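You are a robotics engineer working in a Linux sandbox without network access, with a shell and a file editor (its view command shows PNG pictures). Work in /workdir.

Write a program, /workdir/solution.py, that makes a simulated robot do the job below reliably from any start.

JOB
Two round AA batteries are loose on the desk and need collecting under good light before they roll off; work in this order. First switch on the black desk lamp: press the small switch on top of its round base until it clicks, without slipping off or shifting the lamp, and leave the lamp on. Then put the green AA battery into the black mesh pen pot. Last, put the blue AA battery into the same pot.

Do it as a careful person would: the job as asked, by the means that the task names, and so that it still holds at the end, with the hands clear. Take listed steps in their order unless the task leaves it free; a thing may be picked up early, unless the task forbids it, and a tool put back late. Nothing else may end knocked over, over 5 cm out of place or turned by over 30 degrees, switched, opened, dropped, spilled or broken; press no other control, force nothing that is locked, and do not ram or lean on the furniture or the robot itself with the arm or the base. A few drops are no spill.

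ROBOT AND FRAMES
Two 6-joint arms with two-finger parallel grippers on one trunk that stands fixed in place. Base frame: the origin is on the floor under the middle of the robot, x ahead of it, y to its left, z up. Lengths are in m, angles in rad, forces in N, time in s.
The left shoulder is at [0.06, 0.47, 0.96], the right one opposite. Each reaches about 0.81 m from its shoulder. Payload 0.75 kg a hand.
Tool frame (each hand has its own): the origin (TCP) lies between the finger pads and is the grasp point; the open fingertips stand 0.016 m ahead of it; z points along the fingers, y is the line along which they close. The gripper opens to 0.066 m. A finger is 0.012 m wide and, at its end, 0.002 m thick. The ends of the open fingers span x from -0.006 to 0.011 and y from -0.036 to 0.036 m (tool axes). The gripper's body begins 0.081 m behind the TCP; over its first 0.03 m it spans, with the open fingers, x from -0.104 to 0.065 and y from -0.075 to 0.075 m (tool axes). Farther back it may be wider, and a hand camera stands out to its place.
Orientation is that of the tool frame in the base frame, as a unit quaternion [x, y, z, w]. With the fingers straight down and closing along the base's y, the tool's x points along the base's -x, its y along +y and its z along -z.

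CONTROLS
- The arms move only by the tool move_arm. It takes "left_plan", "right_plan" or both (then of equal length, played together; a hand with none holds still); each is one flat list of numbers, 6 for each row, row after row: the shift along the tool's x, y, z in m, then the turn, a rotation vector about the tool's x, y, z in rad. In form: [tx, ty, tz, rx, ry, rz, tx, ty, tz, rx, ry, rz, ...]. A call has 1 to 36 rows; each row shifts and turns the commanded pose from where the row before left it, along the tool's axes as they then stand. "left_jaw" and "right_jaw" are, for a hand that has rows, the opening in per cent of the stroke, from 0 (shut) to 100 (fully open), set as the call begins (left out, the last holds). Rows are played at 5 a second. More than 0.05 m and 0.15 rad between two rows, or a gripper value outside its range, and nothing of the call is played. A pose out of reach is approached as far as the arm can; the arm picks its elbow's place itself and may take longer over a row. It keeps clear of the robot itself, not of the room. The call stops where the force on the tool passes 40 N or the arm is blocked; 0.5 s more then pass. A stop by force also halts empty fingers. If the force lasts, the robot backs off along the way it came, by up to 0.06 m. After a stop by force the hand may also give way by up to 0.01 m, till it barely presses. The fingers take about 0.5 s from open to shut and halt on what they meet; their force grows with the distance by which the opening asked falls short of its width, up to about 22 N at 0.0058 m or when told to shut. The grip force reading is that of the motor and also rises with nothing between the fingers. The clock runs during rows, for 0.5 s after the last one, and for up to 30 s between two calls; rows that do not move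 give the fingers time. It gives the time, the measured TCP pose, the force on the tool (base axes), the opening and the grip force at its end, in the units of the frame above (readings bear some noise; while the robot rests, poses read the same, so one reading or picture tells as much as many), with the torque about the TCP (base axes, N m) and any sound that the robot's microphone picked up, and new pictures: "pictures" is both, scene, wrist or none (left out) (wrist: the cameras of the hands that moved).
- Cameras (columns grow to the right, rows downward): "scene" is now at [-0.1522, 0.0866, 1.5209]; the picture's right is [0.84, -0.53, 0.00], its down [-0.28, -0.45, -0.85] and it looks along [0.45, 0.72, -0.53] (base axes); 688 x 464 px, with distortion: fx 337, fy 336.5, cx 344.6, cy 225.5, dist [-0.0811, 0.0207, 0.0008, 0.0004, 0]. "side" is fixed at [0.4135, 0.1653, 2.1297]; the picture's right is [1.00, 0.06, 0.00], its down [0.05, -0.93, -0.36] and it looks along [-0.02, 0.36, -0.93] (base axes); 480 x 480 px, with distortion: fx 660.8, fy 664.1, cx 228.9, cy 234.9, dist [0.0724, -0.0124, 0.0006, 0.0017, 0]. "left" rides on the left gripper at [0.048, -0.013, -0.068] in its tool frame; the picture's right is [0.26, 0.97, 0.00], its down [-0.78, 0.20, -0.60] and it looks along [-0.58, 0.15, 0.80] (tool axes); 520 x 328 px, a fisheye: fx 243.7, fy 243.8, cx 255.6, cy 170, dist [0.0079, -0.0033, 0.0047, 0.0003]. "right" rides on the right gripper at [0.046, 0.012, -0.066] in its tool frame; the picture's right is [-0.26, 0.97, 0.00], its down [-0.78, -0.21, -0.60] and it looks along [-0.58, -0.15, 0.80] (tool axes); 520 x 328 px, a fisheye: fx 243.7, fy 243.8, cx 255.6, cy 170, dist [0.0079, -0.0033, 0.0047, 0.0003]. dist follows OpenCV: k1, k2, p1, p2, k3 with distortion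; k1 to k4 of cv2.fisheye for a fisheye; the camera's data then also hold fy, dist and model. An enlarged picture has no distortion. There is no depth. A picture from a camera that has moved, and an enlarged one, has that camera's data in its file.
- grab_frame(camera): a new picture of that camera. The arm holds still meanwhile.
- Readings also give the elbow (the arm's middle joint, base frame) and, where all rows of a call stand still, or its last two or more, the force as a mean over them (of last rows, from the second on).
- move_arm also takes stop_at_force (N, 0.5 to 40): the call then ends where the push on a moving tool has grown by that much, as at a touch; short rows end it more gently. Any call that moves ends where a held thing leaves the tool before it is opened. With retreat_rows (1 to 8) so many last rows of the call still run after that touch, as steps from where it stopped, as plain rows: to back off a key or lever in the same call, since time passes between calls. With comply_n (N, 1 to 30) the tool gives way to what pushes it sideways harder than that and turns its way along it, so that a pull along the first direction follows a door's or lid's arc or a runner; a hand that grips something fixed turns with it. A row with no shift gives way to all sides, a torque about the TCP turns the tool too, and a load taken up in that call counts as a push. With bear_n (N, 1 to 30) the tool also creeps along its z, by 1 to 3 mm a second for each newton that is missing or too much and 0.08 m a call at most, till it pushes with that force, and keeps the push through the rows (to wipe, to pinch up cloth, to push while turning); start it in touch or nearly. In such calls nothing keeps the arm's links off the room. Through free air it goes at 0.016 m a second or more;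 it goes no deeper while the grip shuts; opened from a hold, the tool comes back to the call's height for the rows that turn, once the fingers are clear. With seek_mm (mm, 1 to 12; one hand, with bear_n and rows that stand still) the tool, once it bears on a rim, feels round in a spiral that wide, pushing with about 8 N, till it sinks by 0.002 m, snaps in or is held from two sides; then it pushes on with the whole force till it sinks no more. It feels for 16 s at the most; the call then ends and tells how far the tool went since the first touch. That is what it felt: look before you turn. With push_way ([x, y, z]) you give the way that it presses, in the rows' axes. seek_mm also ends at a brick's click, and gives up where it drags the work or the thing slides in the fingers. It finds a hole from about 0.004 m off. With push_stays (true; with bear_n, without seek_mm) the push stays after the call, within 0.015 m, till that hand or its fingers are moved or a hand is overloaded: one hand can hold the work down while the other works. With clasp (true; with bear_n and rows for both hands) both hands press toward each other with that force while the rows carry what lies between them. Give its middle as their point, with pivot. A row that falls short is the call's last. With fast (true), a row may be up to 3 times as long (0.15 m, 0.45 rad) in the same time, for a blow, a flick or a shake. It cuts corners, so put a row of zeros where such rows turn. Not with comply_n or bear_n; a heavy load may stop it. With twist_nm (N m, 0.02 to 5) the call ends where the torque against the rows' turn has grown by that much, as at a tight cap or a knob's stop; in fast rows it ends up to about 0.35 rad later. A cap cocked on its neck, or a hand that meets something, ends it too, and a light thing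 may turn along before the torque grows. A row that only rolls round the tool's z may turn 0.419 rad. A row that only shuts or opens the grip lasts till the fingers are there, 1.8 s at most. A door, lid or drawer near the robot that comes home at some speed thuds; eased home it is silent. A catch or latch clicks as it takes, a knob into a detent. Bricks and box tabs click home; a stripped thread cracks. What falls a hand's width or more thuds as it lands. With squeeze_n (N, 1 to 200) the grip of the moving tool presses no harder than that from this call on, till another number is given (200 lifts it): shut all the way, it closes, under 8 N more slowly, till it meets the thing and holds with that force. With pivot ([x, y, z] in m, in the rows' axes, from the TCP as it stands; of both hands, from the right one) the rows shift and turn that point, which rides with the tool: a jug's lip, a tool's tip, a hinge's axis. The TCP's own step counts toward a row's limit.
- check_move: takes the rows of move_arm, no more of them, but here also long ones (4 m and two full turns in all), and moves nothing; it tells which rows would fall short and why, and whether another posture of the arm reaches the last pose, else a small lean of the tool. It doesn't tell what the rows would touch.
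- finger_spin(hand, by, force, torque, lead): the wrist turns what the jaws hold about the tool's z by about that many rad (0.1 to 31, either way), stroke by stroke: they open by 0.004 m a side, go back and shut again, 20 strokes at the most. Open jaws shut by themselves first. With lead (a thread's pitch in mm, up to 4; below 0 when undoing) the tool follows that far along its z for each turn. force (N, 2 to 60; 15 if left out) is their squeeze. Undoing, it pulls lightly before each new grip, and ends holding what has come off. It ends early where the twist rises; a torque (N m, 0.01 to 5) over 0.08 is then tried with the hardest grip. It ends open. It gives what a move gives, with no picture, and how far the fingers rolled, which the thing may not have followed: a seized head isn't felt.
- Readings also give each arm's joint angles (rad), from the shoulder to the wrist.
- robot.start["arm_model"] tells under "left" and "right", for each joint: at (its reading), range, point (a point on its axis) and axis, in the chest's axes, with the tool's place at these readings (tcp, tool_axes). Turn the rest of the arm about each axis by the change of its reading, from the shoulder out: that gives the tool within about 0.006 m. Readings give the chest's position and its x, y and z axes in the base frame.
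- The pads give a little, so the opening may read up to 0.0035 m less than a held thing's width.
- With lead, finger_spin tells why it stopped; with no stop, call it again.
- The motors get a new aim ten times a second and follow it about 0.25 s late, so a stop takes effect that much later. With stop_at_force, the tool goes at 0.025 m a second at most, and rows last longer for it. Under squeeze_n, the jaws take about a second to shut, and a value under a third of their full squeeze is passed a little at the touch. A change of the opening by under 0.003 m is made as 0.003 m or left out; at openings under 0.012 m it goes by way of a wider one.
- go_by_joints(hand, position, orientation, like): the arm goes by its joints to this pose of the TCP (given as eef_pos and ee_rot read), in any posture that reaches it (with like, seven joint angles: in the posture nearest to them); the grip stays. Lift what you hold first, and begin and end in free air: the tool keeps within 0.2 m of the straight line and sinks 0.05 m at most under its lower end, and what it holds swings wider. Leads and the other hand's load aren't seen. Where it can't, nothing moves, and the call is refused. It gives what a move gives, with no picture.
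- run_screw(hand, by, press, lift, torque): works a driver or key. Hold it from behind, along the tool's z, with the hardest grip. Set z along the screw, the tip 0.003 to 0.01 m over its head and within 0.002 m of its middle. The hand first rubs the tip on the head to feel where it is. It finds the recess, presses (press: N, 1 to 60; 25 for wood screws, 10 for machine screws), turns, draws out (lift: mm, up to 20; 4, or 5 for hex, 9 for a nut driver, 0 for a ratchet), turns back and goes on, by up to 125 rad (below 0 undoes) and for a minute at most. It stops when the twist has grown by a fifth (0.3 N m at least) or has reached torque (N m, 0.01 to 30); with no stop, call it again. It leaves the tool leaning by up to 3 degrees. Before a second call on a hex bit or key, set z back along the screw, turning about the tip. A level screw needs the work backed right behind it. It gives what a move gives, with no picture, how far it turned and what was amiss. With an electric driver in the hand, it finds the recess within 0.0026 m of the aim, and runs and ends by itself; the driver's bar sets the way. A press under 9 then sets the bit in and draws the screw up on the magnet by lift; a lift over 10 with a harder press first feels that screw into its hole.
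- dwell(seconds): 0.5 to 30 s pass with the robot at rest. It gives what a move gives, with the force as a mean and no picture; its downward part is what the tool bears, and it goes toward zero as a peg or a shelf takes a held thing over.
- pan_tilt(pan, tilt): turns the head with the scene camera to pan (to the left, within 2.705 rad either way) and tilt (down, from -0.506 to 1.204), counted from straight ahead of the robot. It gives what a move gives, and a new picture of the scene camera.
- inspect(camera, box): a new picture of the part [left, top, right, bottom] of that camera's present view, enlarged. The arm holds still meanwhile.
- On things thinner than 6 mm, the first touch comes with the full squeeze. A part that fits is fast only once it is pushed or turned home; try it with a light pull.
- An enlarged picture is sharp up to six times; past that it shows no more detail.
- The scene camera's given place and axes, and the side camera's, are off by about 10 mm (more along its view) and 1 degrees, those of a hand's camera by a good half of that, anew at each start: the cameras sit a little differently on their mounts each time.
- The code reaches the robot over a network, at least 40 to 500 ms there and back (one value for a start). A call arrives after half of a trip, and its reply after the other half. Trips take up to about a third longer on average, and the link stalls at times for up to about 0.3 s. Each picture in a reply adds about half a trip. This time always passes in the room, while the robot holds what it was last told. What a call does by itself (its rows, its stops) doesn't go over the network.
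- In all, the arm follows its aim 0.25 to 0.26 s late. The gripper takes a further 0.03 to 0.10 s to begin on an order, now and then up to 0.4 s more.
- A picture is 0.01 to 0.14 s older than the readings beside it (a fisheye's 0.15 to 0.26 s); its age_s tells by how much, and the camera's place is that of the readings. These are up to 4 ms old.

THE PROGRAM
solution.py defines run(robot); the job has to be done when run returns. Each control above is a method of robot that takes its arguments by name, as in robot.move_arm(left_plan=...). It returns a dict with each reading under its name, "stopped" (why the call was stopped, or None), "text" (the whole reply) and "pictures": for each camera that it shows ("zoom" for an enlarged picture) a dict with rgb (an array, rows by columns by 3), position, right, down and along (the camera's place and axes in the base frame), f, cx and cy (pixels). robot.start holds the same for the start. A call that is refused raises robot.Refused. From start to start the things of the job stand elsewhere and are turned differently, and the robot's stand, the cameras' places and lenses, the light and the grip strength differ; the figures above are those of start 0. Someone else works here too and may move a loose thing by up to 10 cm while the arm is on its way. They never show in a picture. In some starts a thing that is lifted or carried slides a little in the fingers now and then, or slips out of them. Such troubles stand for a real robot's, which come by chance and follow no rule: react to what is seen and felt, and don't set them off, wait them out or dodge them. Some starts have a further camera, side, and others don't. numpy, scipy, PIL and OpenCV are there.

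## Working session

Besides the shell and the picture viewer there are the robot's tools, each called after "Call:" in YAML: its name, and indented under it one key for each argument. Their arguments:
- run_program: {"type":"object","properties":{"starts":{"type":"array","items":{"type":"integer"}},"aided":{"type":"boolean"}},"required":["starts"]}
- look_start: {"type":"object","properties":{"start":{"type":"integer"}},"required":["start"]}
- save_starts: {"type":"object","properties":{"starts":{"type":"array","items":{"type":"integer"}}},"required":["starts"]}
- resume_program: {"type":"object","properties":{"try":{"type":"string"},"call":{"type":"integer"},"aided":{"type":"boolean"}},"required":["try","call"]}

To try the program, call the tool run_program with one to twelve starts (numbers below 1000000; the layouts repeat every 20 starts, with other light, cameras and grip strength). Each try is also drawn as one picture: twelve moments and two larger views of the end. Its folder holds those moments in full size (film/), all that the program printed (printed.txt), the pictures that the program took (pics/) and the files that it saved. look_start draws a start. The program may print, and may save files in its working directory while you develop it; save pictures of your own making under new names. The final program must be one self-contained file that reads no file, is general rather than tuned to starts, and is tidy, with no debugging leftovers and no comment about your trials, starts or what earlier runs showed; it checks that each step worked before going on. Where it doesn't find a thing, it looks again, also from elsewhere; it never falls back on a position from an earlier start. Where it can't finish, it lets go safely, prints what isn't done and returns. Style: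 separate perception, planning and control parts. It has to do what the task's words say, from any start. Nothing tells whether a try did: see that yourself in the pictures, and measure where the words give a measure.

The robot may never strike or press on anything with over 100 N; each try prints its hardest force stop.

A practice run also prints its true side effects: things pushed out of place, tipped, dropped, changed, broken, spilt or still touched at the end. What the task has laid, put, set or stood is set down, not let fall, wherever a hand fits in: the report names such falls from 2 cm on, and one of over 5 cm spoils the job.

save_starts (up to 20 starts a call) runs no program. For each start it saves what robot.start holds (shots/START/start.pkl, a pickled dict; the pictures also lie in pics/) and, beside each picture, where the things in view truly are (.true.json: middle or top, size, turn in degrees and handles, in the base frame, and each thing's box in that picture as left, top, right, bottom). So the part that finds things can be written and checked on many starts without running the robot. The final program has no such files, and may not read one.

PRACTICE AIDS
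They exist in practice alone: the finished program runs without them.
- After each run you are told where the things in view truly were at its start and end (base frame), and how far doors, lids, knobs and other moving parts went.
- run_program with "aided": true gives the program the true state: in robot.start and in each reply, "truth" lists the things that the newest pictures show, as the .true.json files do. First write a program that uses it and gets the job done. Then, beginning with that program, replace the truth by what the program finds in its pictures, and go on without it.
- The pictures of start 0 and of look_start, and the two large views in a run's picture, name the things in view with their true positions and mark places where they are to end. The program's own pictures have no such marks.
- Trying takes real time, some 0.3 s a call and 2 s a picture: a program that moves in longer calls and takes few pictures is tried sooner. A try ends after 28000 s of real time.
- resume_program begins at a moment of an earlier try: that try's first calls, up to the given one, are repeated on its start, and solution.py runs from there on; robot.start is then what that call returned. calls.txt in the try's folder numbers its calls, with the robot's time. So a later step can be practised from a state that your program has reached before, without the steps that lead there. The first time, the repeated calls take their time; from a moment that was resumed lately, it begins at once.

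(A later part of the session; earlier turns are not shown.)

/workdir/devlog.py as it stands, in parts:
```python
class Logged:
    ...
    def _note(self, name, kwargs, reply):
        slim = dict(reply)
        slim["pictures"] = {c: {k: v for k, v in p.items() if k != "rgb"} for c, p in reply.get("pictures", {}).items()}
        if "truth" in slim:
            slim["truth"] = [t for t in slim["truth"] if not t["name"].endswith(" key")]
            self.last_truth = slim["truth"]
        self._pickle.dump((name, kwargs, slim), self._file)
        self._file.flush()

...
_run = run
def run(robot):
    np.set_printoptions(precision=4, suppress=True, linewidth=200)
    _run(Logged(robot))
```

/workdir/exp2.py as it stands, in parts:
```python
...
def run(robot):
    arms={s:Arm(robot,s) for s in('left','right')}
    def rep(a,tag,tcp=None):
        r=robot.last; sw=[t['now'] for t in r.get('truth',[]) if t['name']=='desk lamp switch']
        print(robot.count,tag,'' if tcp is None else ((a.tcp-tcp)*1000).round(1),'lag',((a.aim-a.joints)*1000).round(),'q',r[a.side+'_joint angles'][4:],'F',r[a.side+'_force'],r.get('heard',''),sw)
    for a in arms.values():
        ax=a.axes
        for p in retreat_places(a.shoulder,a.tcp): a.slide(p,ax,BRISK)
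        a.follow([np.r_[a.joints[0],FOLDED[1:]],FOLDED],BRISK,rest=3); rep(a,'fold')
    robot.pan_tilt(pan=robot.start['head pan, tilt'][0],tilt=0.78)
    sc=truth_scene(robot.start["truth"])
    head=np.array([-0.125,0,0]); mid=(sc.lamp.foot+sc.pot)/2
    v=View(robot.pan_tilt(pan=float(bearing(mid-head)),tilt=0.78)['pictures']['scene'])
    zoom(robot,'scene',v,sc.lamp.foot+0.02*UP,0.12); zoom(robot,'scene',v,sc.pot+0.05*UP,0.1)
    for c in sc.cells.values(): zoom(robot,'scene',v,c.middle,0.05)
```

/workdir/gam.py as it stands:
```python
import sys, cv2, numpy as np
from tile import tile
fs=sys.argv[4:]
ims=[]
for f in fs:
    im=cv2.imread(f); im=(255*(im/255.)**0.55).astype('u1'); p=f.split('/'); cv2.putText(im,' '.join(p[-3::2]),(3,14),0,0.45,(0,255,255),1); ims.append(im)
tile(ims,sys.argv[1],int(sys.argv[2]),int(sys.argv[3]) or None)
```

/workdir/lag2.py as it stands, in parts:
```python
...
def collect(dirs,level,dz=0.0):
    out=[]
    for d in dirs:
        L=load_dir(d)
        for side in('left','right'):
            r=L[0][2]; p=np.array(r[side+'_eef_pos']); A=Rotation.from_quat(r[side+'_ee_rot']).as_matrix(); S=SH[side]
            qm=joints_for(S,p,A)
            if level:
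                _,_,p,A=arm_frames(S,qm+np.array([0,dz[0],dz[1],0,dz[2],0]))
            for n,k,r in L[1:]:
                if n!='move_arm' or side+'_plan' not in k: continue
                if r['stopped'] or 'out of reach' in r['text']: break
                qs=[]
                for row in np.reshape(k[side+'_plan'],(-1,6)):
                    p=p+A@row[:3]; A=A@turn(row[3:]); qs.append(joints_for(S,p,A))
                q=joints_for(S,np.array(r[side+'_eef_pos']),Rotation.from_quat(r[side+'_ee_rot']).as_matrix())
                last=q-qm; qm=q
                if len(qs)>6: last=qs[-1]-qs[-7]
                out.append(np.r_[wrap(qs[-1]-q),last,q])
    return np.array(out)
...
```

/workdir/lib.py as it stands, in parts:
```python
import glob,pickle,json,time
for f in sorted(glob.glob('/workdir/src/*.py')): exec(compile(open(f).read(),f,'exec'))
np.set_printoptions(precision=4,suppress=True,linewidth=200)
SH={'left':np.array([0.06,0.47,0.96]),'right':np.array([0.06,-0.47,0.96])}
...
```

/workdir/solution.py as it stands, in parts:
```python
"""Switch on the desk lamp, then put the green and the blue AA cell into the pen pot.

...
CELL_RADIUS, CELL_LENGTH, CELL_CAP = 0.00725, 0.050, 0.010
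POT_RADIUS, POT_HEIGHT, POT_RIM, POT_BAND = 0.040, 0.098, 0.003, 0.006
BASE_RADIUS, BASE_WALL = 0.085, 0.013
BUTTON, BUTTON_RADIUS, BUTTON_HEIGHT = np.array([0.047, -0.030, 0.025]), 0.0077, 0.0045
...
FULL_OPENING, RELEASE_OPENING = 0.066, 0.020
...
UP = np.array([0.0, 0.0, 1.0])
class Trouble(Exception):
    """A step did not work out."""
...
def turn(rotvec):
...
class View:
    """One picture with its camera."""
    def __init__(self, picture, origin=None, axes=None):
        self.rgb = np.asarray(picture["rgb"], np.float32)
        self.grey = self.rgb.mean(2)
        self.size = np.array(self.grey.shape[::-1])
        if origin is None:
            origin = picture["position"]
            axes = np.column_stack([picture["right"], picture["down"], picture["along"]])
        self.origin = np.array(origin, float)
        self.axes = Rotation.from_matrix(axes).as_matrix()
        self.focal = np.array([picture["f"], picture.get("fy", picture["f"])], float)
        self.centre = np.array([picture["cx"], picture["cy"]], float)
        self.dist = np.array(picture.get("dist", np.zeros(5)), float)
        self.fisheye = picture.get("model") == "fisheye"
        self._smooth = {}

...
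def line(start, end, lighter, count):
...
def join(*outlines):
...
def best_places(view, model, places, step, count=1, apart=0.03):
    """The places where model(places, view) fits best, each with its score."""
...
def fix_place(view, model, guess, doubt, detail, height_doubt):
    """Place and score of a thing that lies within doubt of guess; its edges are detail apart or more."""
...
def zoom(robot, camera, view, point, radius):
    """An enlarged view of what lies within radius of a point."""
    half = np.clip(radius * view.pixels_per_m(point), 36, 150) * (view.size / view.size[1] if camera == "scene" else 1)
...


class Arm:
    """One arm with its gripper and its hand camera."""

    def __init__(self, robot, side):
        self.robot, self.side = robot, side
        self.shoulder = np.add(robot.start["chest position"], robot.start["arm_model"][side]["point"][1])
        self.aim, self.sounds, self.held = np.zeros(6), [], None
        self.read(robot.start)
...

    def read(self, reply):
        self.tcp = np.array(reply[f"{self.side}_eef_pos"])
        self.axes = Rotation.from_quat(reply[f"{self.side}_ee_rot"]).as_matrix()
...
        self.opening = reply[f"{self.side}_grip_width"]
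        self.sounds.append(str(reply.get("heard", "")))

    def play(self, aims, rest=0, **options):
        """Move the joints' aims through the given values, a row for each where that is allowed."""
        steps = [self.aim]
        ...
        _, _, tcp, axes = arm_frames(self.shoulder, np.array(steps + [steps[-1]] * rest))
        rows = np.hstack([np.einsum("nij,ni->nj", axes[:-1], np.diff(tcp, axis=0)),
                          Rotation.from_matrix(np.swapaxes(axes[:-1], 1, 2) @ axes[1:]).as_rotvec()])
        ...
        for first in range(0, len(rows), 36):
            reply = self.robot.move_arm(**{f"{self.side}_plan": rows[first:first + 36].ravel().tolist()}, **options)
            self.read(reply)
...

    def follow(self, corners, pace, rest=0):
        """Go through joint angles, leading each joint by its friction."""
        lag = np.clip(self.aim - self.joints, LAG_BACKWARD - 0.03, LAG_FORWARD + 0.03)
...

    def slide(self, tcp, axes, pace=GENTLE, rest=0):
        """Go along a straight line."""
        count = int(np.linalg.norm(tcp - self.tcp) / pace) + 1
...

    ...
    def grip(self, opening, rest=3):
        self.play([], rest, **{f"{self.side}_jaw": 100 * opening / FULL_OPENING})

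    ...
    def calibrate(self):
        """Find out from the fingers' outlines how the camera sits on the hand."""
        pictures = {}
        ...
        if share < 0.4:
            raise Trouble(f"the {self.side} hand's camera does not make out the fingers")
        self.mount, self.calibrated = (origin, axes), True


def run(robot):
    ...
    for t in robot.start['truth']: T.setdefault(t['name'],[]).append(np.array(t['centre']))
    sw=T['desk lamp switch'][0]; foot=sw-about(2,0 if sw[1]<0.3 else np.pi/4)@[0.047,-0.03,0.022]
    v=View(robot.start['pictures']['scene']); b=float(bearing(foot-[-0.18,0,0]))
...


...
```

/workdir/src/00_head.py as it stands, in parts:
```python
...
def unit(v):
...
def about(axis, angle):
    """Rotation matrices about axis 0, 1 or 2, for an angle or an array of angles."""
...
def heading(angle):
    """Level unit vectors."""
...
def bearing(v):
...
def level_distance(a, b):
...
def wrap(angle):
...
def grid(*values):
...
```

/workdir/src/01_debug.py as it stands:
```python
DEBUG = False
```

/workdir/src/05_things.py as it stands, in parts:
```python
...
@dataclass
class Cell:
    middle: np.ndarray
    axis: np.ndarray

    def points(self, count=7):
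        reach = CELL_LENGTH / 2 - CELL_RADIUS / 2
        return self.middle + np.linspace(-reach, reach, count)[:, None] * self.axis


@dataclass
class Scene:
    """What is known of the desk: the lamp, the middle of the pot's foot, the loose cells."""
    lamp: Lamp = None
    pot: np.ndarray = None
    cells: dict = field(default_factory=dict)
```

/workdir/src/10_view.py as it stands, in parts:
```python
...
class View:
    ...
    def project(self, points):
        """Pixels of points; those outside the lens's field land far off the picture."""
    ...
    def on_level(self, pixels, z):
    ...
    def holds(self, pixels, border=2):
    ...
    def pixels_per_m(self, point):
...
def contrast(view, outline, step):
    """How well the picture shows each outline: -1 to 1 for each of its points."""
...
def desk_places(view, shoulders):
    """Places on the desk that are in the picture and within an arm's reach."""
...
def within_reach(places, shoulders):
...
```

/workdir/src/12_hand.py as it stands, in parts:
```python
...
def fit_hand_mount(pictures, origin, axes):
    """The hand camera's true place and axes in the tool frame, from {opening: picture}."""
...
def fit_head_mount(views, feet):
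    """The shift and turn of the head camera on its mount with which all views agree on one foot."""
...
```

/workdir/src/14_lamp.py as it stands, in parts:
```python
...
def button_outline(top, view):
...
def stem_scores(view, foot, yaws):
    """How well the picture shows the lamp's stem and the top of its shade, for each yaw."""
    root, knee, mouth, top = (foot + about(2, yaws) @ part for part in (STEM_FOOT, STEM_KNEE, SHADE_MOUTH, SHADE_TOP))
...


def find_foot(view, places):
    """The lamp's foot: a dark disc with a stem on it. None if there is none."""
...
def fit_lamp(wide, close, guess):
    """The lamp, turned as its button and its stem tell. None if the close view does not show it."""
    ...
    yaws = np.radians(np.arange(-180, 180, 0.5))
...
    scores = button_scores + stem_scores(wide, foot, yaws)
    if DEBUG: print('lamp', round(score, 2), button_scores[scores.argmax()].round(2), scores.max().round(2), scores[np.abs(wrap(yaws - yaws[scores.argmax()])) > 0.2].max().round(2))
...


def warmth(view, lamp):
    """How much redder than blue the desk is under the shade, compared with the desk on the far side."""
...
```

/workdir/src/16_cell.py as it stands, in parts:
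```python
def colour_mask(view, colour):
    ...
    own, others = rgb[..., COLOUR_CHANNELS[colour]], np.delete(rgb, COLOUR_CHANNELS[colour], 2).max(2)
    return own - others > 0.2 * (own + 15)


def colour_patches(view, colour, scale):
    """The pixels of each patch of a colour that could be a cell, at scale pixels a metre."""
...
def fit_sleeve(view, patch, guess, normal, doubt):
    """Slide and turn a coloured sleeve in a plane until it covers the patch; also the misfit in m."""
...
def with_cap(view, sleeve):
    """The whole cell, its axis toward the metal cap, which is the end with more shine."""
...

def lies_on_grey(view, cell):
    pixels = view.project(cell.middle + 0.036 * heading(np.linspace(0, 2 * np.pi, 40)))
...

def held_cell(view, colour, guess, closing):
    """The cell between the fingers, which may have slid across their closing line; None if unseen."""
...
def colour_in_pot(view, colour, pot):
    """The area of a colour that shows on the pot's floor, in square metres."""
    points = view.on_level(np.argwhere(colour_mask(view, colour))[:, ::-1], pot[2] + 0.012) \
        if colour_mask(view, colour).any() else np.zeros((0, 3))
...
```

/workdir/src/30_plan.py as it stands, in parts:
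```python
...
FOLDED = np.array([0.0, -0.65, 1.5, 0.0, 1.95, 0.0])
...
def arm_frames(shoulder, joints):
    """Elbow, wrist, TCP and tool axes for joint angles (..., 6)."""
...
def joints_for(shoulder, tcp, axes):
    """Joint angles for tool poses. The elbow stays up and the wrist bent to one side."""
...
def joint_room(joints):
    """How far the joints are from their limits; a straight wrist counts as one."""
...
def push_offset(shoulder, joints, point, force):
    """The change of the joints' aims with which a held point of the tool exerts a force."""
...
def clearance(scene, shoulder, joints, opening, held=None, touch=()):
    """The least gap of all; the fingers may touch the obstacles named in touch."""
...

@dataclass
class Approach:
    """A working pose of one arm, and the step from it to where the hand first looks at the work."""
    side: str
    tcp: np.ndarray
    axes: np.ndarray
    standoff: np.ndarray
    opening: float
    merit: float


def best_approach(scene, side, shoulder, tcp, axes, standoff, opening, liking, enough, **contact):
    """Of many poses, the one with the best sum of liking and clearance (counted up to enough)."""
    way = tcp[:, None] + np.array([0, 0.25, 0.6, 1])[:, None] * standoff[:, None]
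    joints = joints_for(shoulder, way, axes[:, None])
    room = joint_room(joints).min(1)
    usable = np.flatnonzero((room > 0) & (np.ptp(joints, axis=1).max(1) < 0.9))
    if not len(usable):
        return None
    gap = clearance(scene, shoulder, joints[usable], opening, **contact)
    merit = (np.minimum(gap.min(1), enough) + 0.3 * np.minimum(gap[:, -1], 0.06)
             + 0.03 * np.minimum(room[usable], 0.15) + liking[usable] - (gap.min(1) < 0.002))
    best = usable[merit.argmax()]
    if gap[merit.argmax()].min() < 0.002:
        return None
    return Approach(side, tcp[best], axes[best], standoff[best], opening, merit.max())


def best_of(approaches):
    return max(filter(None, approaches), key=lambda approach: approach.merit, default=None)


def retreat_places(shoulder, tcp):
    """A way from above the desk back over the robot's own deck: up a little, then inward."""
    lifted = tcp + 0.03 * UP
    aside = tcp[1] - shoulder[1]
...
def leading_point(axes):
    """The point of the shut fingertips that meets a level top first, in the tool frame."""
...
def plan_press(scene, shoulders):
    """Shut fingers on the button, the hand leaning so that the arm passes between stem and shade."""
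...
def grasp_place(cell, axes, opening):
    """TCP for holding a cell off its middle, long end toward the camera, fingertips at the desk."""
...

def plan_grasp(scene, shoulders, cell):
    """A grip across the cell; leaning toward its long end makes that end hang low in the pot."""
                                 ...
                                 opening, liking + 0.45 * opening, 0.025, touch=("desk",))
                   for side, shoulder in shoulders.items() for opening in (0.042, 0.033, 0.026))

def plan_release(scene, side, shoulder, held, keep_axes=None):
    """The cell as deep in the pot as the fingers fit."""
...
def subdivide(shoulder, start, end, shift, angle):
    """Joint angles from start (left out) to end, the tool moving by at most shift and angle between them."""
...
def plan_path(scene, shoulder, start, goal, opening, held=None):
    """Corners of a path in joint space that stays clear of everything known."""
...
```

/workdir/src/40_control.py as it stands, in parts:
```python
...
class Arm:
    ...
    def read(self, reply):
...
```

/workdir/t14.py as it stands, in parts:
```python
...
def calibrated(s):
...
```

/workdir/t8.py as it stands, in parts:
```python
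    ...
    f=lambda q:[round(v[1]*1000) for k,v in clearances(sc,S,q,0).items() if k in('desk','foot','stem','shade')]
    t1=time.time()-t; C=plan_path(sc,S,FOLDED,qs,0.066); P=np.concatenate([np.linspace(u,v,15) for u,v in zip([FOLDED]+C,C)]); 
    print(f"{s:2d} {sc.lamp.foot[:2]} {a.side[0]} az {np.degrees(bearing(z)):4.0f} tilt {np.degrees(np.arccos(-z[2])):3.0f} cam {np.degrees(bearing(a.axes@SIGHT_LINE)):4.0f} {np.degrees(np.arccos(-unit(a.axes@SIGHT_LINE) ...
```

```bash
cd /workdir && python3 - <<'E'
p='src/16_cell.py'; s=open(p).read()
s=s.replace('''    return own - others > 0.2 * (own + 15)
''','''    tint = (own - others) / (own + 15)
    return tint > 0.17 + np.clip(np.median(tint), -0.03, 0.08)
''')
a=s.index("def lies_on_grey"); b=s.index("def held_cell")
s=s[:a]+'''def lies_on_grey(view, place):
    pixels = view.project(place + 0.036 * heading(np.linspace(0, 2 * np.pi, 40)))
    column, row = np.clip(pixels.round().astype(int), 0, view.size - 1).T
    rgb = view.rgb[row, column]
    return np.mean(np.ptp(rgb, axis=1) / (rgb.max(1) + 15) < 0.42) > 0.8


def colour_spots(view, colour, near):
    """Small patches of a colour on the level of the point near, the closest first: pixels and places."""
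    spots = [(patch, view.on_level(patch, near[2])) for patch in colour_patches(view, colour, view.pixels_per_m(near))]
    spots = [(patch, points) for patch, points in spots
             if level_distance(points, points.mean(0)).max() < 0.8 * CELL_LENGTH and lies_on_grey(view, points.mean(0))]
    return sorted(spots, key=lambda spot: level_distance(spot[1].mean(0), near))


def lying_cell(view, colour, near, radius):
    """The cell of a colour that lies within radius of the point near, or None."""
    for patch, points in colour_spots(view, colour, near):
        middle = points.mean(0)
        axis = unit(np.linalg.svd(points - middle, full_matrices=False)[2][0] * [1, 1, 0])
        sleeve, misfit = fit_sleeve(view, patch, Cell(middle, axis), UP, [0.02, 0.02, 2])
        if DEBUG: print('   ', colour, sleeve.middle, 'misfit', round(misfit * 1000, 1))
        if level_distance(middle, near) < radius and misfit < 0.0015 + 1.8 / view.pixels_per_m(middle):
            return with_cap(view, sleeve)
    return None


'''+s[b:]
a=s.index("    points = view.on_level(np.argwhere(colour_mask")
s=s[:a]+'''    floor = pot + np.column_stack(grid(*[np.arange(-POT_RADIUS, POT_RADIUS, 0.001)] * 2, [0.012]))
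    pixels = view.project(floor[level_distance(floor, pot) < POT_RADIUS - POT_RIM])
    column, row = pixels[view.holds(pixels)].round().astype(int).T
    return colour_mask(view, colour)[row, column].sum() * 0.001 ** 2


'''
open(p,'w').write(s)
p='src/14_lamp.py'; s=open(p).read()
s=s.replace('''    button_scores = contrast(close, button_outline(foot + about(2, yaws) @ BUTTON, close), 1.0).mean(-1)
''','''    slack = np.column_stack(grid([-0.001, 0, 0.001], [-0.001, 0, 0.001], [0]))
    buttons = foot + about(2, yaws) @ BUTTON + slack[:, None]
    button_scores = contrast(close, button_outline(buttons, close), 1.0).mean(-1).max(0)
''')
open(p,'w').write(s)
E
cat > t17.py <<'E'
from t14 import *
import lib
for s in(40,44,49,52,53,55,56,57,59,60):
    lib.DEBUG=False; sc,W=calibrated(s); v=W[8]; P=desk_places(v,SH)
    f=find_foot(v,P); lib.DEBUG=True; l=fit_lamp(v,W[9],f); print(s,'lamp err',((l.foot-sc.lamp.foot)*1000).round(),np.degrees(l.yaw-sc.lamp.yaw).round(1),end=' ')
    lib.DEBUG=False
    for k,colour in enumerate(('green','blue')):
        F=[p.mean(0) for _,p in colour_spots(v,colour,sc.pot+CELL_RADIUS*UP) if within_reach(p.mean(0),SH)]
        T=list(sc.cells.values())[k]; i=np.argmin([level_distance(c,T.middle) for c in F]); z=min(W[11:13],key=lambda z:np.linalg.norm(z.project(T.middle)-z.size/2))
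        c=lying_cell(z,colour,F[i],0.03)
        print(colour,i,'of',len(F),((c.middle-T.middle)*1000).round(1)[:2],np.degrees(wrap(bearing(-c.axis)-bearing(T.axis))).round().item(),round(colour_in_pot(W[10],colour,sc.pot)*1e6),end='; ')
    print()
E
python3 t17.py
```

```text
lamp 0.92 0.76 1.38 0.72
40 lamp err [-5. -5. -0.] 1.0 green 0 of 2 [-3.5 -5.5] 1.0 0; blue 0 of 3 [-4.5 -4. ] -2.0 0; 
lamp 0.92 0.87 1.31 0.56
44 lamp err [-7. -4. -0.] 1.5 green 0 of 1 [-4.3 -4.2] -1.0 0; blue 0 of 5 [-5.2 -3.8] 1.0 0; 
lamp 0.94 0.88 1.65 0.65
49 lamp err [-1. -0. -0.] 1.0 green 0 of 1 [ 0.  -0.2] 1.0 0; blue 0 of 2 [-0.3  0.5] -0.0 0; 
lamp 0.93 0.91 1.57 0.59
52 lamp err [-2. -1. -0.] 0.0 green 0 of 3 [-1.9 -1.7] 1.0 0; blue 0 of 2 [-1.4 -0.9] 1.0 0; 
lamp 0.94 0.87 1.59 0.7
53 lamp err [-0. -2. -0.] 2.5 green 0 of 1 [-0.3 -1.5] 1.0 0; blue 1 of 10 [-1.1 -1.1] 0.0 0; 
lamp 0.95 0.85 1.58 0.76
55 lamp err [-3.  1. -0.] 1.5 green 0 of 1 [-2.9  1.2] -1.0 0; blue 0 of 5 [-2.9  1. ] -0.0 0; 
lamp 0.94 0.9 1.67 0.74
56 lamp err [-3. -2. -0.] 2.5 green 0 of 1 [-0.9  0.1] -1.0 0; blue 0 of 3 [-1.3 -0.7] 1.0 0; 
lamp 0.96 0.87 1.64 0.75
57 lamp err [ 0. -2. -0.] 1.0 green 0 of 1 [ 1.  -1.4] 1.0 0; blue 0 of 2 [ 0.5 -0.6] -0.0 0; 
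lamp 0.93 0.88 1.46 0.71
59 lamp err [-3. -1. -0.] -0.5 green 0 of 2 [-3.2 -0.1] -1.0 0; blue 0 of 3 [-3.1 -0.2] -0.0 0; 
lamp 0.82 0.78 1.64 0.76
60 lamp err [ 9.  3. -0.] -0.5 green 0 of 1 [7.1 8.1] -0.0 0; blue 0 of 1 [8.1 4.2] -2.0 0; 
```

```bash
cd /workdir && python3 - <<'E'
p='src/30_plan.py'; s=open(p).read()
a=s.index("@dataclass\nclass Approach"); b=s.index("def best_of")
s=s[:a]+'''@dataclass
class Approach:
    """A working pose of one arm, and the step from it to where the hand first looks at the work."""
    side: str
    tcp: np.ndarray
    axes: np.ndarray
    standoff: np.ndarray
    opening: float
    merit: float


def hover(standoff):
    """The step from a working pose to the place over it from which the hand comes straight down."""
    return 0.4 * standoff * UP


def best_approach(scene, side, shoulder, tcp, axes, standoff, opening, liking, enough, **contact):
    """Of many poses, the one with the best sum of liking and clearance (counted up to enough)."""
    over = hover(standoff)
    way = tcp[:, None] + np.stack([0 * over, over / 2, over, (over + standoff) / 2, standoff], 1)
    joints = joints_for(shoulder, way, axes[:, None])
    room = joint_room(joints).min(1)
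    usable = np.flatnonzero((room > 0) & (np.ptp(joints, axis=1).max(1) < 0.9))
    if not len(usable):
        return None
    gap = clearance(scene, shoulder, joints[usable], opening, **contact)
    merit = (np.minimum(gap.min(1), enough) + 0.3 * np.minimum(gap[:, -1], 0.06)
             + 0.03 * np.minimum(room[usable], 0.15) + liking[usable] - (gap.min(1) < 0.002))
    best = usable[merit.argmax()]
    if gap[merit.argmax()].min() < 0.002:
        return None
    return Approach(side, tcp[best], axes[best], standoff[best], opening, merit.max())


'''+s[b:]
s=s.replace('''def plan_grasp(scene, shoulders, cell):''','''def plan_grasp(scene, side, shoulder, cell):''')
s=s.replace('''                   for side, shoulder in shoulders.items() for opening in (0.042, 0.033, 0.026))''','''                   for opening in (0.042, 0.033, 0.026))''')
open(p,'w').write(s)

p='src/05_things.py'; s=open(p).read()
s=s.replace('''class Cell:
    middle''','''class Cell:
    """A cell; its axis points toward the metal cap."""
    middle''')
s=s.replace('''* self.axis


@dataclass
class Scene''','''* self.axis

    def in_tool(self, tcp, axes):
        return Cell((self.middle - tcp) @ axes, self.axis @ axes)

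    def in_base(self, tcp, axes):
        return Cell(tcp + axes @ self.middle, axes @ self.axis)


@dataclass
class Scene''')
s=s.rstrip('\n')+'''

    def without(self, colour):
        return Scene(self.lamp, self.pot, {name: cell for name, cell in self.cells.items() if name != colour})


'''
open(p,'w').write(s)

p='src/14_lamp.py'; s=open(p).read()
s=s.replace('''def warmth(''','''def find_button(view, guess, doubt):
    button, score = fix_place(view, button_outline, guess, doubt, 0.0016)
    if DEBUG: print('    button', button, round(score, 2))
    if score < 0.5:
        raise Trouble("the hand's camera does not find the lamp's switch")
    return button


def warmth(''')
s+='''def find_rim(view, guess, doubt):
    """The pot from just above it; None if its rim is not within doubt of the guess."""
    pot, score = fix_place(view, rim_outline, guess, doubt, 0.003, 0.005)
    if DEBUG: print('    rim', pot, round(score, 2))
    return pot if score > 0.2 else None


'''
open(p,'w').write(s)
E
cat > src/40_control.py <<'E'
# ------------------------------------------------------------------ control

# Friction leaves each joint this far behind its aim, moving forward and backward;
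# weight pulls the resting arm below its aim.
LAG_FORWARD = np.array([0.002, -0.003, 0.006, 0.003, 0.003, 0.002])
LAG_BACKWARD = np.array([-0.002, -0.032, -0.009, -0.003, -0.006, -0.002])
SAG = np.array([0, -0.014, 0, 0, 0, 0])
BRISK, GENTLE, CREEP = 0.025, 0.010, 0.003  # m a row


def zoom(robot, camera, view, point, radius):
    """An enlarged view of what lies within radius of a point."""
    half = np.clip(radius * view.pixels_per_m(point), 36, 150) * (view.size / view.size[1] if camera == "scene" else 1)
    middle = np.clip(view.project(point), half, view.size - half)
    box = [int(value) for value in (*(middle - half), *(middle + half))]
    return View(robot.inspect(camera=camera, box=box)["pictures"]["zoom"], view.origin, view.axes)


class Head:
    """The head with the scene camera."""

    def __init__(self, robot):
        self.robot, self.mount, self.calibrated = robot, (np.zeros(3), np.eye(3)), False
        self.place = np.array(robot.start["pictures"]["scene"]["position"])

    def look(self, point, aside=0.0, tilt=0.78):
        pan = float(np.clip(bearing(point - self.place) + aside, -2.7, 2.7))
        picture = self.robot.pan_tilt(pan=pan, tilt=tilt)["pictures"]["scene"]
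        given = View(picture)
        return View(picture, given.origin + given.axes @ self.mount[0], given.axes @ self.mount[1])

    def calibrate(self, foot):
        """Find out from the lamp's foot, seen in each corner of the picture, how the camera sits."""
        views, feet = [], []
        for aside, tilt in ((-0.7, 0.6), (-0.8, 1.1), (0.8, 1.1), (0.7, 0.6), (0.0, 0.78)):
            view = self.look(foot, aside, tilt)
            rough, _ = fix_place(view, foot_outline, foot, 0.08, 0.005)
            place, score = fix_place(view, foot_outline, rough, 0.003, 0.005, 0.02)
            if score > 0.45:
                views.append(view)
                feet.append(place)
        if len(views) < 3:
            raise Trouble("the head does not see the lamp from enough directions")
        self.mount, self.calibrated = fit_head_mount(views, feet), True
        if DEBUG: print('head', len(views), self.mount[0], np.degrees(Rotation.from_matrix(self.mount[1]).as_rotvec()))


class Arm:
    """One arm with its gripper and its hand camera."""

    def __init__(self, robot, side):
        self.robot, self.side = robot, side
        self.shoulder = np.add(robot.start["chest position"], robot.start["arm_model"][side]["point"][1])
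        self.read(robot.start)
        self.aim, self.bias = self.joints + SAG, np.zeros(6)
        camera = View(robot.start["pictures"][side])
        self.mount = (camera.origin - self.tcp) @ self.axes, self.axes.T @ camera.axes
        self.calibrated, self.held, self.approach = False, None, None

    def read(self, reply):
        self.tcp = np.array(reply[f"{self.side}_eef_pos"])
        self.axes = Rotation.from_quat(reply[f"{self.side}_ee_rot"]).as_matrix()
        self.joints = joints_for(self.shoulder, self.tcp, self.axes)
        self.opening = reply[f"{self.side}_grip_width"]
        self.heard = str(reply.get("heard", ""))
        if DEBUG: self.force = reply[f"{self.side}_force"]

    def play(self, aims, rest=0, **options):
        """Move the joints' aims through the given values, a row for each where that is allowed."""
        steps = [self.aim]
        for aim in aims:
            steps.extend(subdivide(self.shoulder, steps[-1], aim, 0.045, 0.14))
        _, _, tcp, axes = arm_frames(self.shoulder, np.array(steps + [steps[-1]] * rest))
        rows = np.hstack([np.einsum("nij,ni->nj", axes[:-1], np.diff(tcp, axis=0)),
                          Rotation.from_matrix(np.swapaxes(axes[:-1], 1, 2) @ axes[1:]).as_rotvec()])
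        self.aim = steps[-1]
        for first in range(0, len(rows), 36):
            reply = self.robot.move_arm(**{f"{self.side}_plan": rows[first:first + 36].ravel().tolist()}, **options)
            self.read(reply)
            if reply["stopped"] or "out of reach" in reply["text"]:
                self.aim = self.joints + SAG
                raise Trouble(f"the {self.side} arm was stopped ({reply['stopped'] or 'out of reach'})")

    def follow(self, corners, pace, rest=0):
        """Go through joint angles, leading each joint by its friction."""
        lag, path, aims = self.aim - self.joints, [self.joints], []
        for corner in corners:
            path.extend(subdivide(self.shoulder, path[-1], corner, pace, 0.11))
        for before, after in zip(path, path[1:]):
            wanted = self.bias + np.where(after > before, LAG_FORWARD, LAG_BACKWARD)
            lag = lag + (wanted - lag) * np.minimum(np.abs(after - before) / 0.004, 1)
            aims += [after + lag] if aims else [before + lag, after + lag]
        self.play(aims, rest)
        lag = self.aim - self.joints
        self.bias = np.clip(self.bias, lag - LAG_FORWARD, lag - LAG_BACKWARD)

    def slide(self, tcp, axes, pace=GENTLE, rest=0):
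        """Go along a straight line."""
        shares = np.linspace(0, 1, int(np.linalg.norm(tcp - self.tcp) / pace) + 2)[1:, None]
        rotvec = Rotation.from_matrix(self.axes.T @ axes).as_rotvec()
        path = joints_for(self.shoulder, self.tcp + shares * (tcp - self.tcp), self.axes @ turn(shares * rotvec))
        if np.abs(np.diff(path, axis=0, prepend=self.joints[None])).max() > 2:
            raise Trouble(f"the {self.side} wrist cannot turn that far")
        self.follow(path, 1.5 * pace, rest)
        if DEBUG: print('      slide', self.robot.count, ((self.tcp - tcp) * 1000).round(1), 'bias', (self.bias * 1000).round(), self.force, self.heard)

    def settle(self, tcp, axes, pace=GENTLE, within=0.0015):
        for _ in range(3):
            self.slide(tcp, axes, pace, rest=1)
            if np.linalg.norm(tcp - self.tcp) < within:
                break

    def travel(self, scene, goal):
        """Go to joint angles by a way that is clear of the things."""
        self.bias = np.zeros(6)
        self.follow(plan_path(scene, self.shoulder, self.joints, goal, self.opening, self.held), BRISK, rest=3)
        if DEBUG: print('      travel', self.robot.count, ((self.tcp - arm_frames(self.shoulder, goal)[2]) * 1000).round(1), 'bias', (self.bias * 1000).round())

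    def go_to(self, scene, approach):
        """Go to the place from which the hand first looks at its work."""
        self.withdraw()
        self.travel(scene, joints_for(self.shoulder, approach.tcp + approach.standoff, approach.axes))
        self.approach = approach

    def withdraw(self):
        """Come back from the work the way the hand went in."""
        if self.approach is not None:
            work, step = self.approach.tcp, self.approach.standoff
            rise = (work + hover(step) - self.tcp)[2]
            if rise > 0:
                self.slide(self.tcp + rise * UP, self.axes, 0.6 * GENTLE)
            if (work + step - self.tcp)[2] > 0.02:
                self.slide(work + step, self.axes)
            self.approach = None

    def fold_first(self):
        """Fold the arm from its first pose, before anything is known of the desk."""
        axes = self.axes
        for place in retreat_places(self.shoulder, self.tcp):
            self.slide(place, axes, BRISK)
        self.follow([np.r_[self.joints[0], FOLDED[1:]], FOLDED], BRISK, rest=3)

    def fold(self, scene):
        self.withdraw()
        if np.abs(self.joints - FOLDED).max() > 0.2:
            self.travel(scene, FOLDED)

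    def push_until_click(self, point, most):
        """Press a point of the tool straight down, harder step by step, and ease off again."""
        rest, per_newton = self.aim, push_offset(self.shoulder, self.joints, point, -UP)
        for force in np.arange(1.5, most, 1.5):
            self.play([rest + force * per_newton], rest=1)
            if DEBUG: print('      push', force, self.tcp, self.force, self.heard, [t['now'] for t in self.robot.last.get('truth', []) if t['name'] == 'desk lamp switch'])
            if "click" in self.heard:
                break
        clicked = "click" in self.heard
        self.play([rest])
        return clicked

    def grip(self, opening, rest=4):
        self.play([], rest, **{f"{self.side}_jaw": 100 * opening / FULL_OPENING})

    def holds_cell(self):
        return abs(self.opening - 2 * CELL_RADIUS) < 0.005

    def picture(self):
        return self.robot.grab_frame(camera=self.side)["pictures"][self.side]

    def look(self):
        return View(self.picture(), self.tcp + self.axes @ self.mount[0], self.axes @ self.mount[1])

    def calibrate(self):
        """Find out from the fingers' outlines how the camera sits on the hand."""
        if self.calibrated:
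            return
        pictures = {}
        for opening in (FULL_OPENING, 0.0):
            self.grip(opening)
            pictures[opening] = self.picture()
        origin, axes, share = fit_hand_mount(pictures, *self.mount)
        if DEBUG: print('    mount', origin, round(share, 2))
        if share < 0.4:
            raise Trouble(f"the {self.side} hand's camera does not make out the fingers")
        self.mount, self.calibrated = (origin, axes), True


E
cat > src/50_job.py <<'E'
# ------------------------------------------------------------------ the job

class Job:
    def __init__(self, robot):
        self.robot, self.head, self.scene = robot, Head(robot), Scene()
        self.arms = {side: Arm(robot, side) for side in ("left", "right")}
        self.shoulders = {side: arm.shoulder for side, arm in self.arms.items()}
        self.middle = View(robot.start["pictures"]["scene"]).origin + 0.6 * heading(robot.start["head pan, tilt"][0])

    # Looking

    def search(self, what, find):
        for aside in (0.0, 0.7, -0.7):
            found = find("scene", self.head.look(self.middle, aside))
            if found is not None:
                return found
        raise Trouble(f"{what} is nowhere to be seen")

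    def locate_lamp(self):
        def find(camera, view):
            foot = find_foot(view, desk_places(view, self.shoulders))
            if foot is None:
                return None
            if not self.head.calibrated:
                self.head.calibrate(foot)
                view = self.head.look(foot)
                foot, _ = fix_place(view, foot_outline, foot, 0.08, 0.005)
            return fit_lamp(view, zoom(self.robot, camera, view, foot + BASE_WALL * UP, 0.11), foot)

        self.scene.lamp = self.search("the lamp", find)
        self.middle = self.scene.lamp.foot
        if DEBUG: print('LAMP', self.scene.lamp)

    def locate_pot(self):
        def find(camera, view):
            for guess, _ in best_places(view, pot_outline, desk_places(view, self.shoulders), 1.0, count=3):
                close = zoom(self.robot, camera, view, guess + POT_HEIGHT / 2 * UP, 0.09)
                pot, score = fix_place(close, pot_outline, guess, 0.015, 0.003)
                if DEBUG: print('  pot', pot, round(score, 2))
                if score > 0.3:
                    return pot
            return None

        self.middle = self.scene.pot = self.search("the pen pot", find)

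    def locate_cell(self, colour):
        def find(camera, view):
            spots = [points.mean(0) for _, points in colour_spots(view, colour, self.scene.pot + CELL_RADIUS * UP)]
            spots = [spot for spot in spots
                     if within_reach(spot, self.shoulders) and level_distance(spot, self.scene.pot) > POT_RADIUS]
            for spot in spots[:5]:
                cell = lying_cell(zoom(self.robot, camera, view, spot, 0.05), colour, spot, 0.03)
                if cell is not None:
                    return cell
            return None

        self.scene.cells[colour] = self.search(f"the {colour} battery", find)
        if DEBUG: print('CELL', colour, self.scene.cells[colour])

    def lamp_is_on(self):
        value = warmth(self.head.look(self.scene.lamp.foot), self.scene.lamp)
        if DEBUG: print('WARMTH', round(value, 3))
        return value > 0.05

    def is_in_pot(self, colour):
        view = zoom(self.robot, "scene", self.head.look(self.scene.pot), self.scene.pot + 0.02 * UP, 0.06)
        area = colour_in_pot(view, colour, self.scene.pot)
        if DEBUG: print('IN POT', colour, round(area * 1e6))
        return area > 3e-5

    # Acting

    def fold_arms(self):
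        for arm in self.arms.values():
            arm.fold(self.scene)

    def press_switch(self):
        plan = plan_press(self.scene, self.shoulders)
        if plan is None:
            raise Trouble("no arm can get at the lamp's switch")
        arm, tip = self.arms[plan.side], leading_point(plan.axes)
        arm.go_to(self.scene, plan)
        arm.calibrate()
        arm.grip(0.0)
        button = self.scene.lamp.button
        for doubt, height in ((0.03, hover(plan.standoff)[2]), (0.012, 0.010), (0.006, 0.004)):
            button = find_button(arm.look(), button, doubt)
            plan.tcp = button - plan.axes @ tip
            arm.settle(plan.tcp + height * UP, plan.axes)
        if DEBUG: fix = fix_place(arm.look(), button_outline, button, 0.005, 0.0016); print('    at 4mm', fix, 'tcp', plan.tcp)
        arm.slide(plan.tcp - 0.0015 * UP, plan.axes, CREEP, rest=1)
        clicked = "click" in arm.heard or arm.push_until_click(tip, 14)
        if DEBUG: arm.look()
        if not clicked:
            raise Trouble("the lamp's switch did not click")

    def pick_up(self, colour):
        others = self.scene.without(colour)
        cell = self.scene.cells[colour]
        plan = best_of(plan_grasp(others, side, shoulder, cell) for side, shoulder in list(self.shoulders.items())[:1])
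        if plan is None:
            raise Trouble(f"no hand can get at the {colour} battery")
        arm = self.arms[plan.side]
        arm.go_to(self.scene, plan)
        arm.calibrate()
        arm.grip(plan.opening)
        for radius, height in ((0.04, hover(plan.standoff)[2]), (0.02, 0.02)):
            seen = lying_cell(arm.look(), colour, cell.middle, radius)
            if seen is None:
                raise Trouble(f"the {colour} battery is no longer where it was")
            if DEBUG: print('    seen', seen, 'shift', ((seen.middle - cell.middle) * 1000).round(1), 'turn', np.degrees(wrap(bearing(seen.axis) - bearing(cell.axis))).round())
            plan.axes = about(2, wrap(2 * (bearing(seen.axis) - bearing(cell.axis))) / 2) @ plan.axes
            plan.tcp, cell = grasp_place(seen, plan.axes, plan.opening), seen
            arm.settle(plan.tcp + height * UP, plan.axes, within=0.002)
        arm.slide(plan.tcp - 0.003 * UP, plan.axes, 1.5 * CREEP, rest=1)
        held = cell.in_tool(arm.tcp, arm.axes)
        arm.grip(0.0)
        if DEBUG: print('    gripped', arm.opening, held)
        if not arm.holds_cell():
            arm.grip(plan.opening)
            raise Trouble(f"the fingers missed the {colour} battery")
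        arm.held = Cell(held.middle * [1, 0, 1], unit(held.axis * [1, 0, 1]))
        del self.scene.cells[colour]
        arm.withdraw()
        self.check_load(arm, arm.look(), colour)
        return arm

    def check_load(self, arm, view, colour):
        if not arm.holds_cell():
            arm.held = None
            raise Trouble(f"the {colour} battery slipped out of the fingers")
        seen = held_cell(view, colour, arm.held.in_base(arm.tcp, arm.axes), arm.axes[:, 1])
        if seen is not None:
            arm.held = seen.in_tool(arm.tcp, arm.axes)
        if DEBUG: print('    load', arm.opening, arm.held)

    def put_in_pot(self, arm, colour):
        plan = plan_release(self.scene, arm.side, arm.shoulder, arm.held)
        if plan is None:
            raise Trouble("the hand cannot get into the pen pot")
        arm.go_to(self.scene, plan)
        scene = Scene(self.scene.lamp, self.scene.pot, self.scene.cells)
        for doubt, height in ((0.03, plan.standoff[2] - 0.03), (0.012, plan.standoff[2] - 0.05)):
            view = arm.look()
            self.check_load(arm, view, colour)
            scene.pot = find_rim(view, scene.pot, doubt)
            if scene.pot is None:
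                raise Trouble("the pen pot is no longer where it was")
            plan = arm.approach = plan_release(scene, arm.side, arm.shoulder, arm.held, plan.axes)
            if plan is None:
                raise Trouble("the hand cannot get into the pen pot")
            arm.settle(plan.tcp + (plan.standoff[2] - (0.035 if doubt > 0.02 else 0.05)) * UP, plan.axes, within=0.002)
        arm.slide(plan.tcp, plan.axes, 0.6 * GENTLE, rest=1)
        if DEBUG: view = arm.look(); find_rim(view, scene.pot, 0.01); self.check_load(arm, view, colour); print('    low', (arm.held.in_base(arm.tcp, arm.axes).points(2)[:, 2] - 0.770).round(3))
        arm.grip(RELEASE_OPENING)
        if DEBUG: print('    released', arm.opening, arm.heard)
        arm.held = None
        arm.withdraw()
        if DEBUG: print('    hand sees', round(1e6 * colour_in_pot(arm.look(), colour, scene.pot)))

    def do(self):
        for arm in self.arms.values():
            arm.fold_first()
        self.locate_lamp()
        self.locate_pot()
        for colour in COLOUR_CHANNELS:
            self.locate_cell(colour)
        self.lamp_is_on()
        self.press_switch()
        self.fold_arms()
        self.lamp_is_on()
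        for colour in COLOUR_CHANNELS:
            self.locate_pot()
            self.locate_cell(colour)
            self.put_in_pot(self.pick_up(colour), colour)
            self.fold_arms()
            self.is_in_pot(colour)


def run(robot):
    try:
        Job(robot).do()
    except Trouble as trouble:
        print("Not done:", trouble)
E
cat > build.py <<'E'
import sys,glob,re
args=sys.argv[1:]; dev='-d' in args; extra=[a for a in args if a.endswith('.py')]
s=''.join(open(f).read() for f in sorted(glob.glob('src/*.py'))+extra if 'debug' not in f).rstrip('\n')+'\n'
if dev:
    s=re.sub(r'(?m)^( *)if DEBUG: ',r'\1',s)
    s+=open('devlog.py').read()
else: s=re.sub(r'(?m)^ *if DEBUG: .*\n','',s)
open('solution.py','w').write(s); compile(s,'solution.py','exec'); print(len(s.splitlines()),'lines')
E
python3 - <<'E'
s=open('/workdir/devlog.py').read()
s=s.replace("    _run(Logged(robot))\n","""    import contextlib, io
    with open("debug.txt", "w", buffering=1) as f, contextlib.redirect_stdout(f):
        _run(Logged(robot))
    print("".join(l for l in open("debug.txt") if l.startswith(("Not done", "Trouble", "Done"))), end="")
""")
open('/workdir/devlog.py','w').write(s)
E
python3 build.py -d; sed -i 's/,0.066); P=np/,0.066); P=np/' t8.py; python3 t8.py | cut -c1-170 | awk 'NR%3==2'
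```

```text
1237 lines
 0 [0.5779 0.5821] l az   85 tilt  45 cam  121  46 [0.85 1.23 2.66] [0.79 1.41 2.67] [41, 25, 29, 98] [101, 117, 97, 60] 0.7 path 39.0 1.2
 3 [ 0.47  -0.147] r az   45 tilt  55 cam   76  46 [2.57 0.48 1.39] [2.42 0.49 1.47] [22, 24, 39, 49] [82, 116, 119, 65] 0.7 path 42.0 1.2
 6 [ 0.4214 -0.1011] r az   50 tilt  55 cam   81  46 [2.68 0.5  1.31] [2.55 0.49 1.39] [22, 25, 42, 36] [82, 118, 123, 57] 0.9 path 44.0 1.4
 9 [ 0.42  -0.197] r az   45 tilt  50 cam   15  58 [ 2.47  0.49 -1.39] [ 2.19  0.47 -1.19] [32, 27, 35, 28] [92, 104, 115, 45] 0.9 path 39.0 1.4
12 [ 0.42  -0.147] r az   45 tilt  50 cam   15  58 [ 2.63  0.41 -1.44] [ 2.43  0.39 -1.29] [32, 27, 35, 28] [92, 104, 115, 45] 0.9 path 39.0 1.4
15 [ 0.47  -0.147] r az   45 tilt  55 cam   76  46 [2.57 0.48 1.39] [2.42 0.49 1.47] [22, 24, 39, 49] [82, 116, 119, 65] 0.7 path 42.0 1.2
18 [ 0.47  -0.147] r az   45 tilt  55 cam   76  46 [2.57 0.48 1.39] [2.42 0.49 1.47] [22, 24, 39, 49] [82, 116, 119, 65] 0.8 path 42.0 1.4
```

Call:
run_program:
  starts: [61]
  aided: true

```text
start 61: the program ran to its end; ended at 57 s after 31 calls; force stops 0; side effects: none; picture: runs/013_start61/film.png
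truly, at the start (base frame, m): desk lamp switch middle [0.517, -0.177, 0.782], slid to -0.0 (shut 0.0, open 0.002); rechargeable cell middle [0.32, 0.079, 0.767], turned 99.0 degrees; pen pot middle [0.493, 0.063, 0.809], turned -119.0 degrees; rechargeable cell middle [0.386, 0.014, 0.767], turned -48.0 degrees; desk lamp middle [0.47, -0.249, 0.988], turned 0.0 degrees; notebook middle [0.61, 0.24, 0.766], turned -2.0 degrees
truly, at the end (base frame, m): desk lamp switch middle [0.517, -0.177, 0.782], slid to -0.0 (shut 0.0, open 0.002); rechargeable cell middle [0.32, 0.079, 0.767], turned 99.0 degrees; pen pot middle [0.493, 0.063, 0.809], turned -119.0 degrees; rechargeable cell middle [0.386, 0.014, 0.767], turned -48.0 degrees; desk lamp middle [0.47, -0.249, 0.988], turned 0.0 degrees; space key middle [0.778, -0.273, 0.784], slid to -0.0 (shut 0.0, open 0.004); menu key middle [0.757, -0.324, 0.784], slid to -0.0 (shut 0.0, open 0.004); opt key middle [0.8, -0.216, 0.784], slid to -0.0 (shut 0.0, open 0.004); fn key middle [0.75, -0.342, 0.784], slid to -0.0 (shut 0.0, open 0.004); right control key middle [0.743, -0.36, 0.784], slid to -0.0 (shut 0.0, open 0.004); comma key middle [0.78, -0.318, 0.784], slid to -0.0 (shut 0.0, open 0.004); left key middle [0.735, -0.382, 0.784], slid to -0.0 (shut 0.0, open 0.004); water bowl middle [0.71, 0.053, 0.786], turned -90.0 degrees; dot key middle [0.773, -0.336, 0.784], slid to -0.0 (shut 0.0, open 0.004); slash key middle [0.766, -0.353, 0.784], slid to -0.0 (shut 0.0, open 0.004); down key middle [0.728, -0.4, 0.784], slid to -0.0 (shut 0.0, open 0.004)
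truly, parts that move: desk lamp switch slides from 0 (shut) to 2 (open) mm: -0 at the start, -0 to -0 on the way, -0 at the end; right control key slides from 0 (shut) to 4 (open) mm: -0 at the start, -0 to -0 on the way, -0 at the end; fn key slides from 0 (shut) to 4 (open) mm: -0 at the start, -0 to -0 on the way, -0 at the end; left key slides from 0 (shut) to 4 (open) mm: -0 at the start, -0 to -0 on the way, -0 at the end; menu key slides from 0 (shut) to 4 (open) mm: -0 at the start, -0 to -0 on the way, -0 at the end; down key slides from 0 (shut) to 4 (open) mm: -0 at the start, -0 to -0 on the way, -0 at the end; right key slides from 0 (shut) to 4 (open) mm: -0 at the start, -0 to -0 on the way, -0 at the end; space key slides from 0 (shut) to 4 (open) mm: -0 at the start, -0 to -0 on the way, -0 at the end
Not done: the hand's camera does not find the lamp's switch
```

```bash
cd /workdir && cat runs/013*/debug.txt; python3 gam.py t.png 2 500 $(ls runs/013*/pics/*_right.png | tail -2)
```

```text
      slide 1 [0.  0.2 0.2] bias [0. 0. 0. 0. 0. 0.] [-10.2, 13.4, -10.5] 
      slide 2 [0.5 0.7 0.6] bias [-4.  0.  0.  0.  0. -7.] [7.5, -13.5, 7.4] 
      slide 4 [ 0.  -0.1  1.2] bias [ 0.  5. -3.  0.  5.  0.] [-10.0, -13.2, -8.0] 
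      slide 5 [ 0.6 -0.6 -1.1] bias [ 2.  5. -3.  0.  7.  2.] [7.5, 14.9, 6.6] 
foot 1.63
head 5 [ 0.0023  0.0001 -0.012 ] [-0.9305  0.5559 -0.4692]
lamp 0.95 0.85 1.46 0.66
LAMP Lamp(foot=array([ 0.4689, -0.1482,  0.7599]), yaw=np.float64(0.008726646259971648))
  pot [0.4919 0.0623 0.7601] 0.55
    green [0.319  0.0835 0.7673] misfit 0.7
   shine [ 83. 257.]
CELL green Cell(middle=array([0.3197, 0.0781, 0.7673]), axis=array([ 0.1436, -0.9896, -0.    ]))
    blue [0.3897 0.0089 0.7673] misfit 0.8
   shine [285.  93.]
CELL blue Cell(middle=array([0.3859, 0.0129, 0.7673]), axis=array([-0.6816,  0.7318,  0.    ]))
WARMTH -0.023
      travel 23 [ 1.1 -0.2  2.3] bias [  0.   5.   0.  15.   0. -10.]
    mount [ 0.0499  0.0147 -0.0605] 0.61
    button [ 0.5458 -0.1788  0.785 ] 0.84
      slide 30 [ 0.9 -0.2 -0.3] bias [ 0.  5.  0. 14.  0. -8.] [-9.4, -4.8, 4.9] 
    button [ 0.5332 -0.1799  0.785 ] 0.28
Not done: the hand's camera does not find the lamp's switch
```

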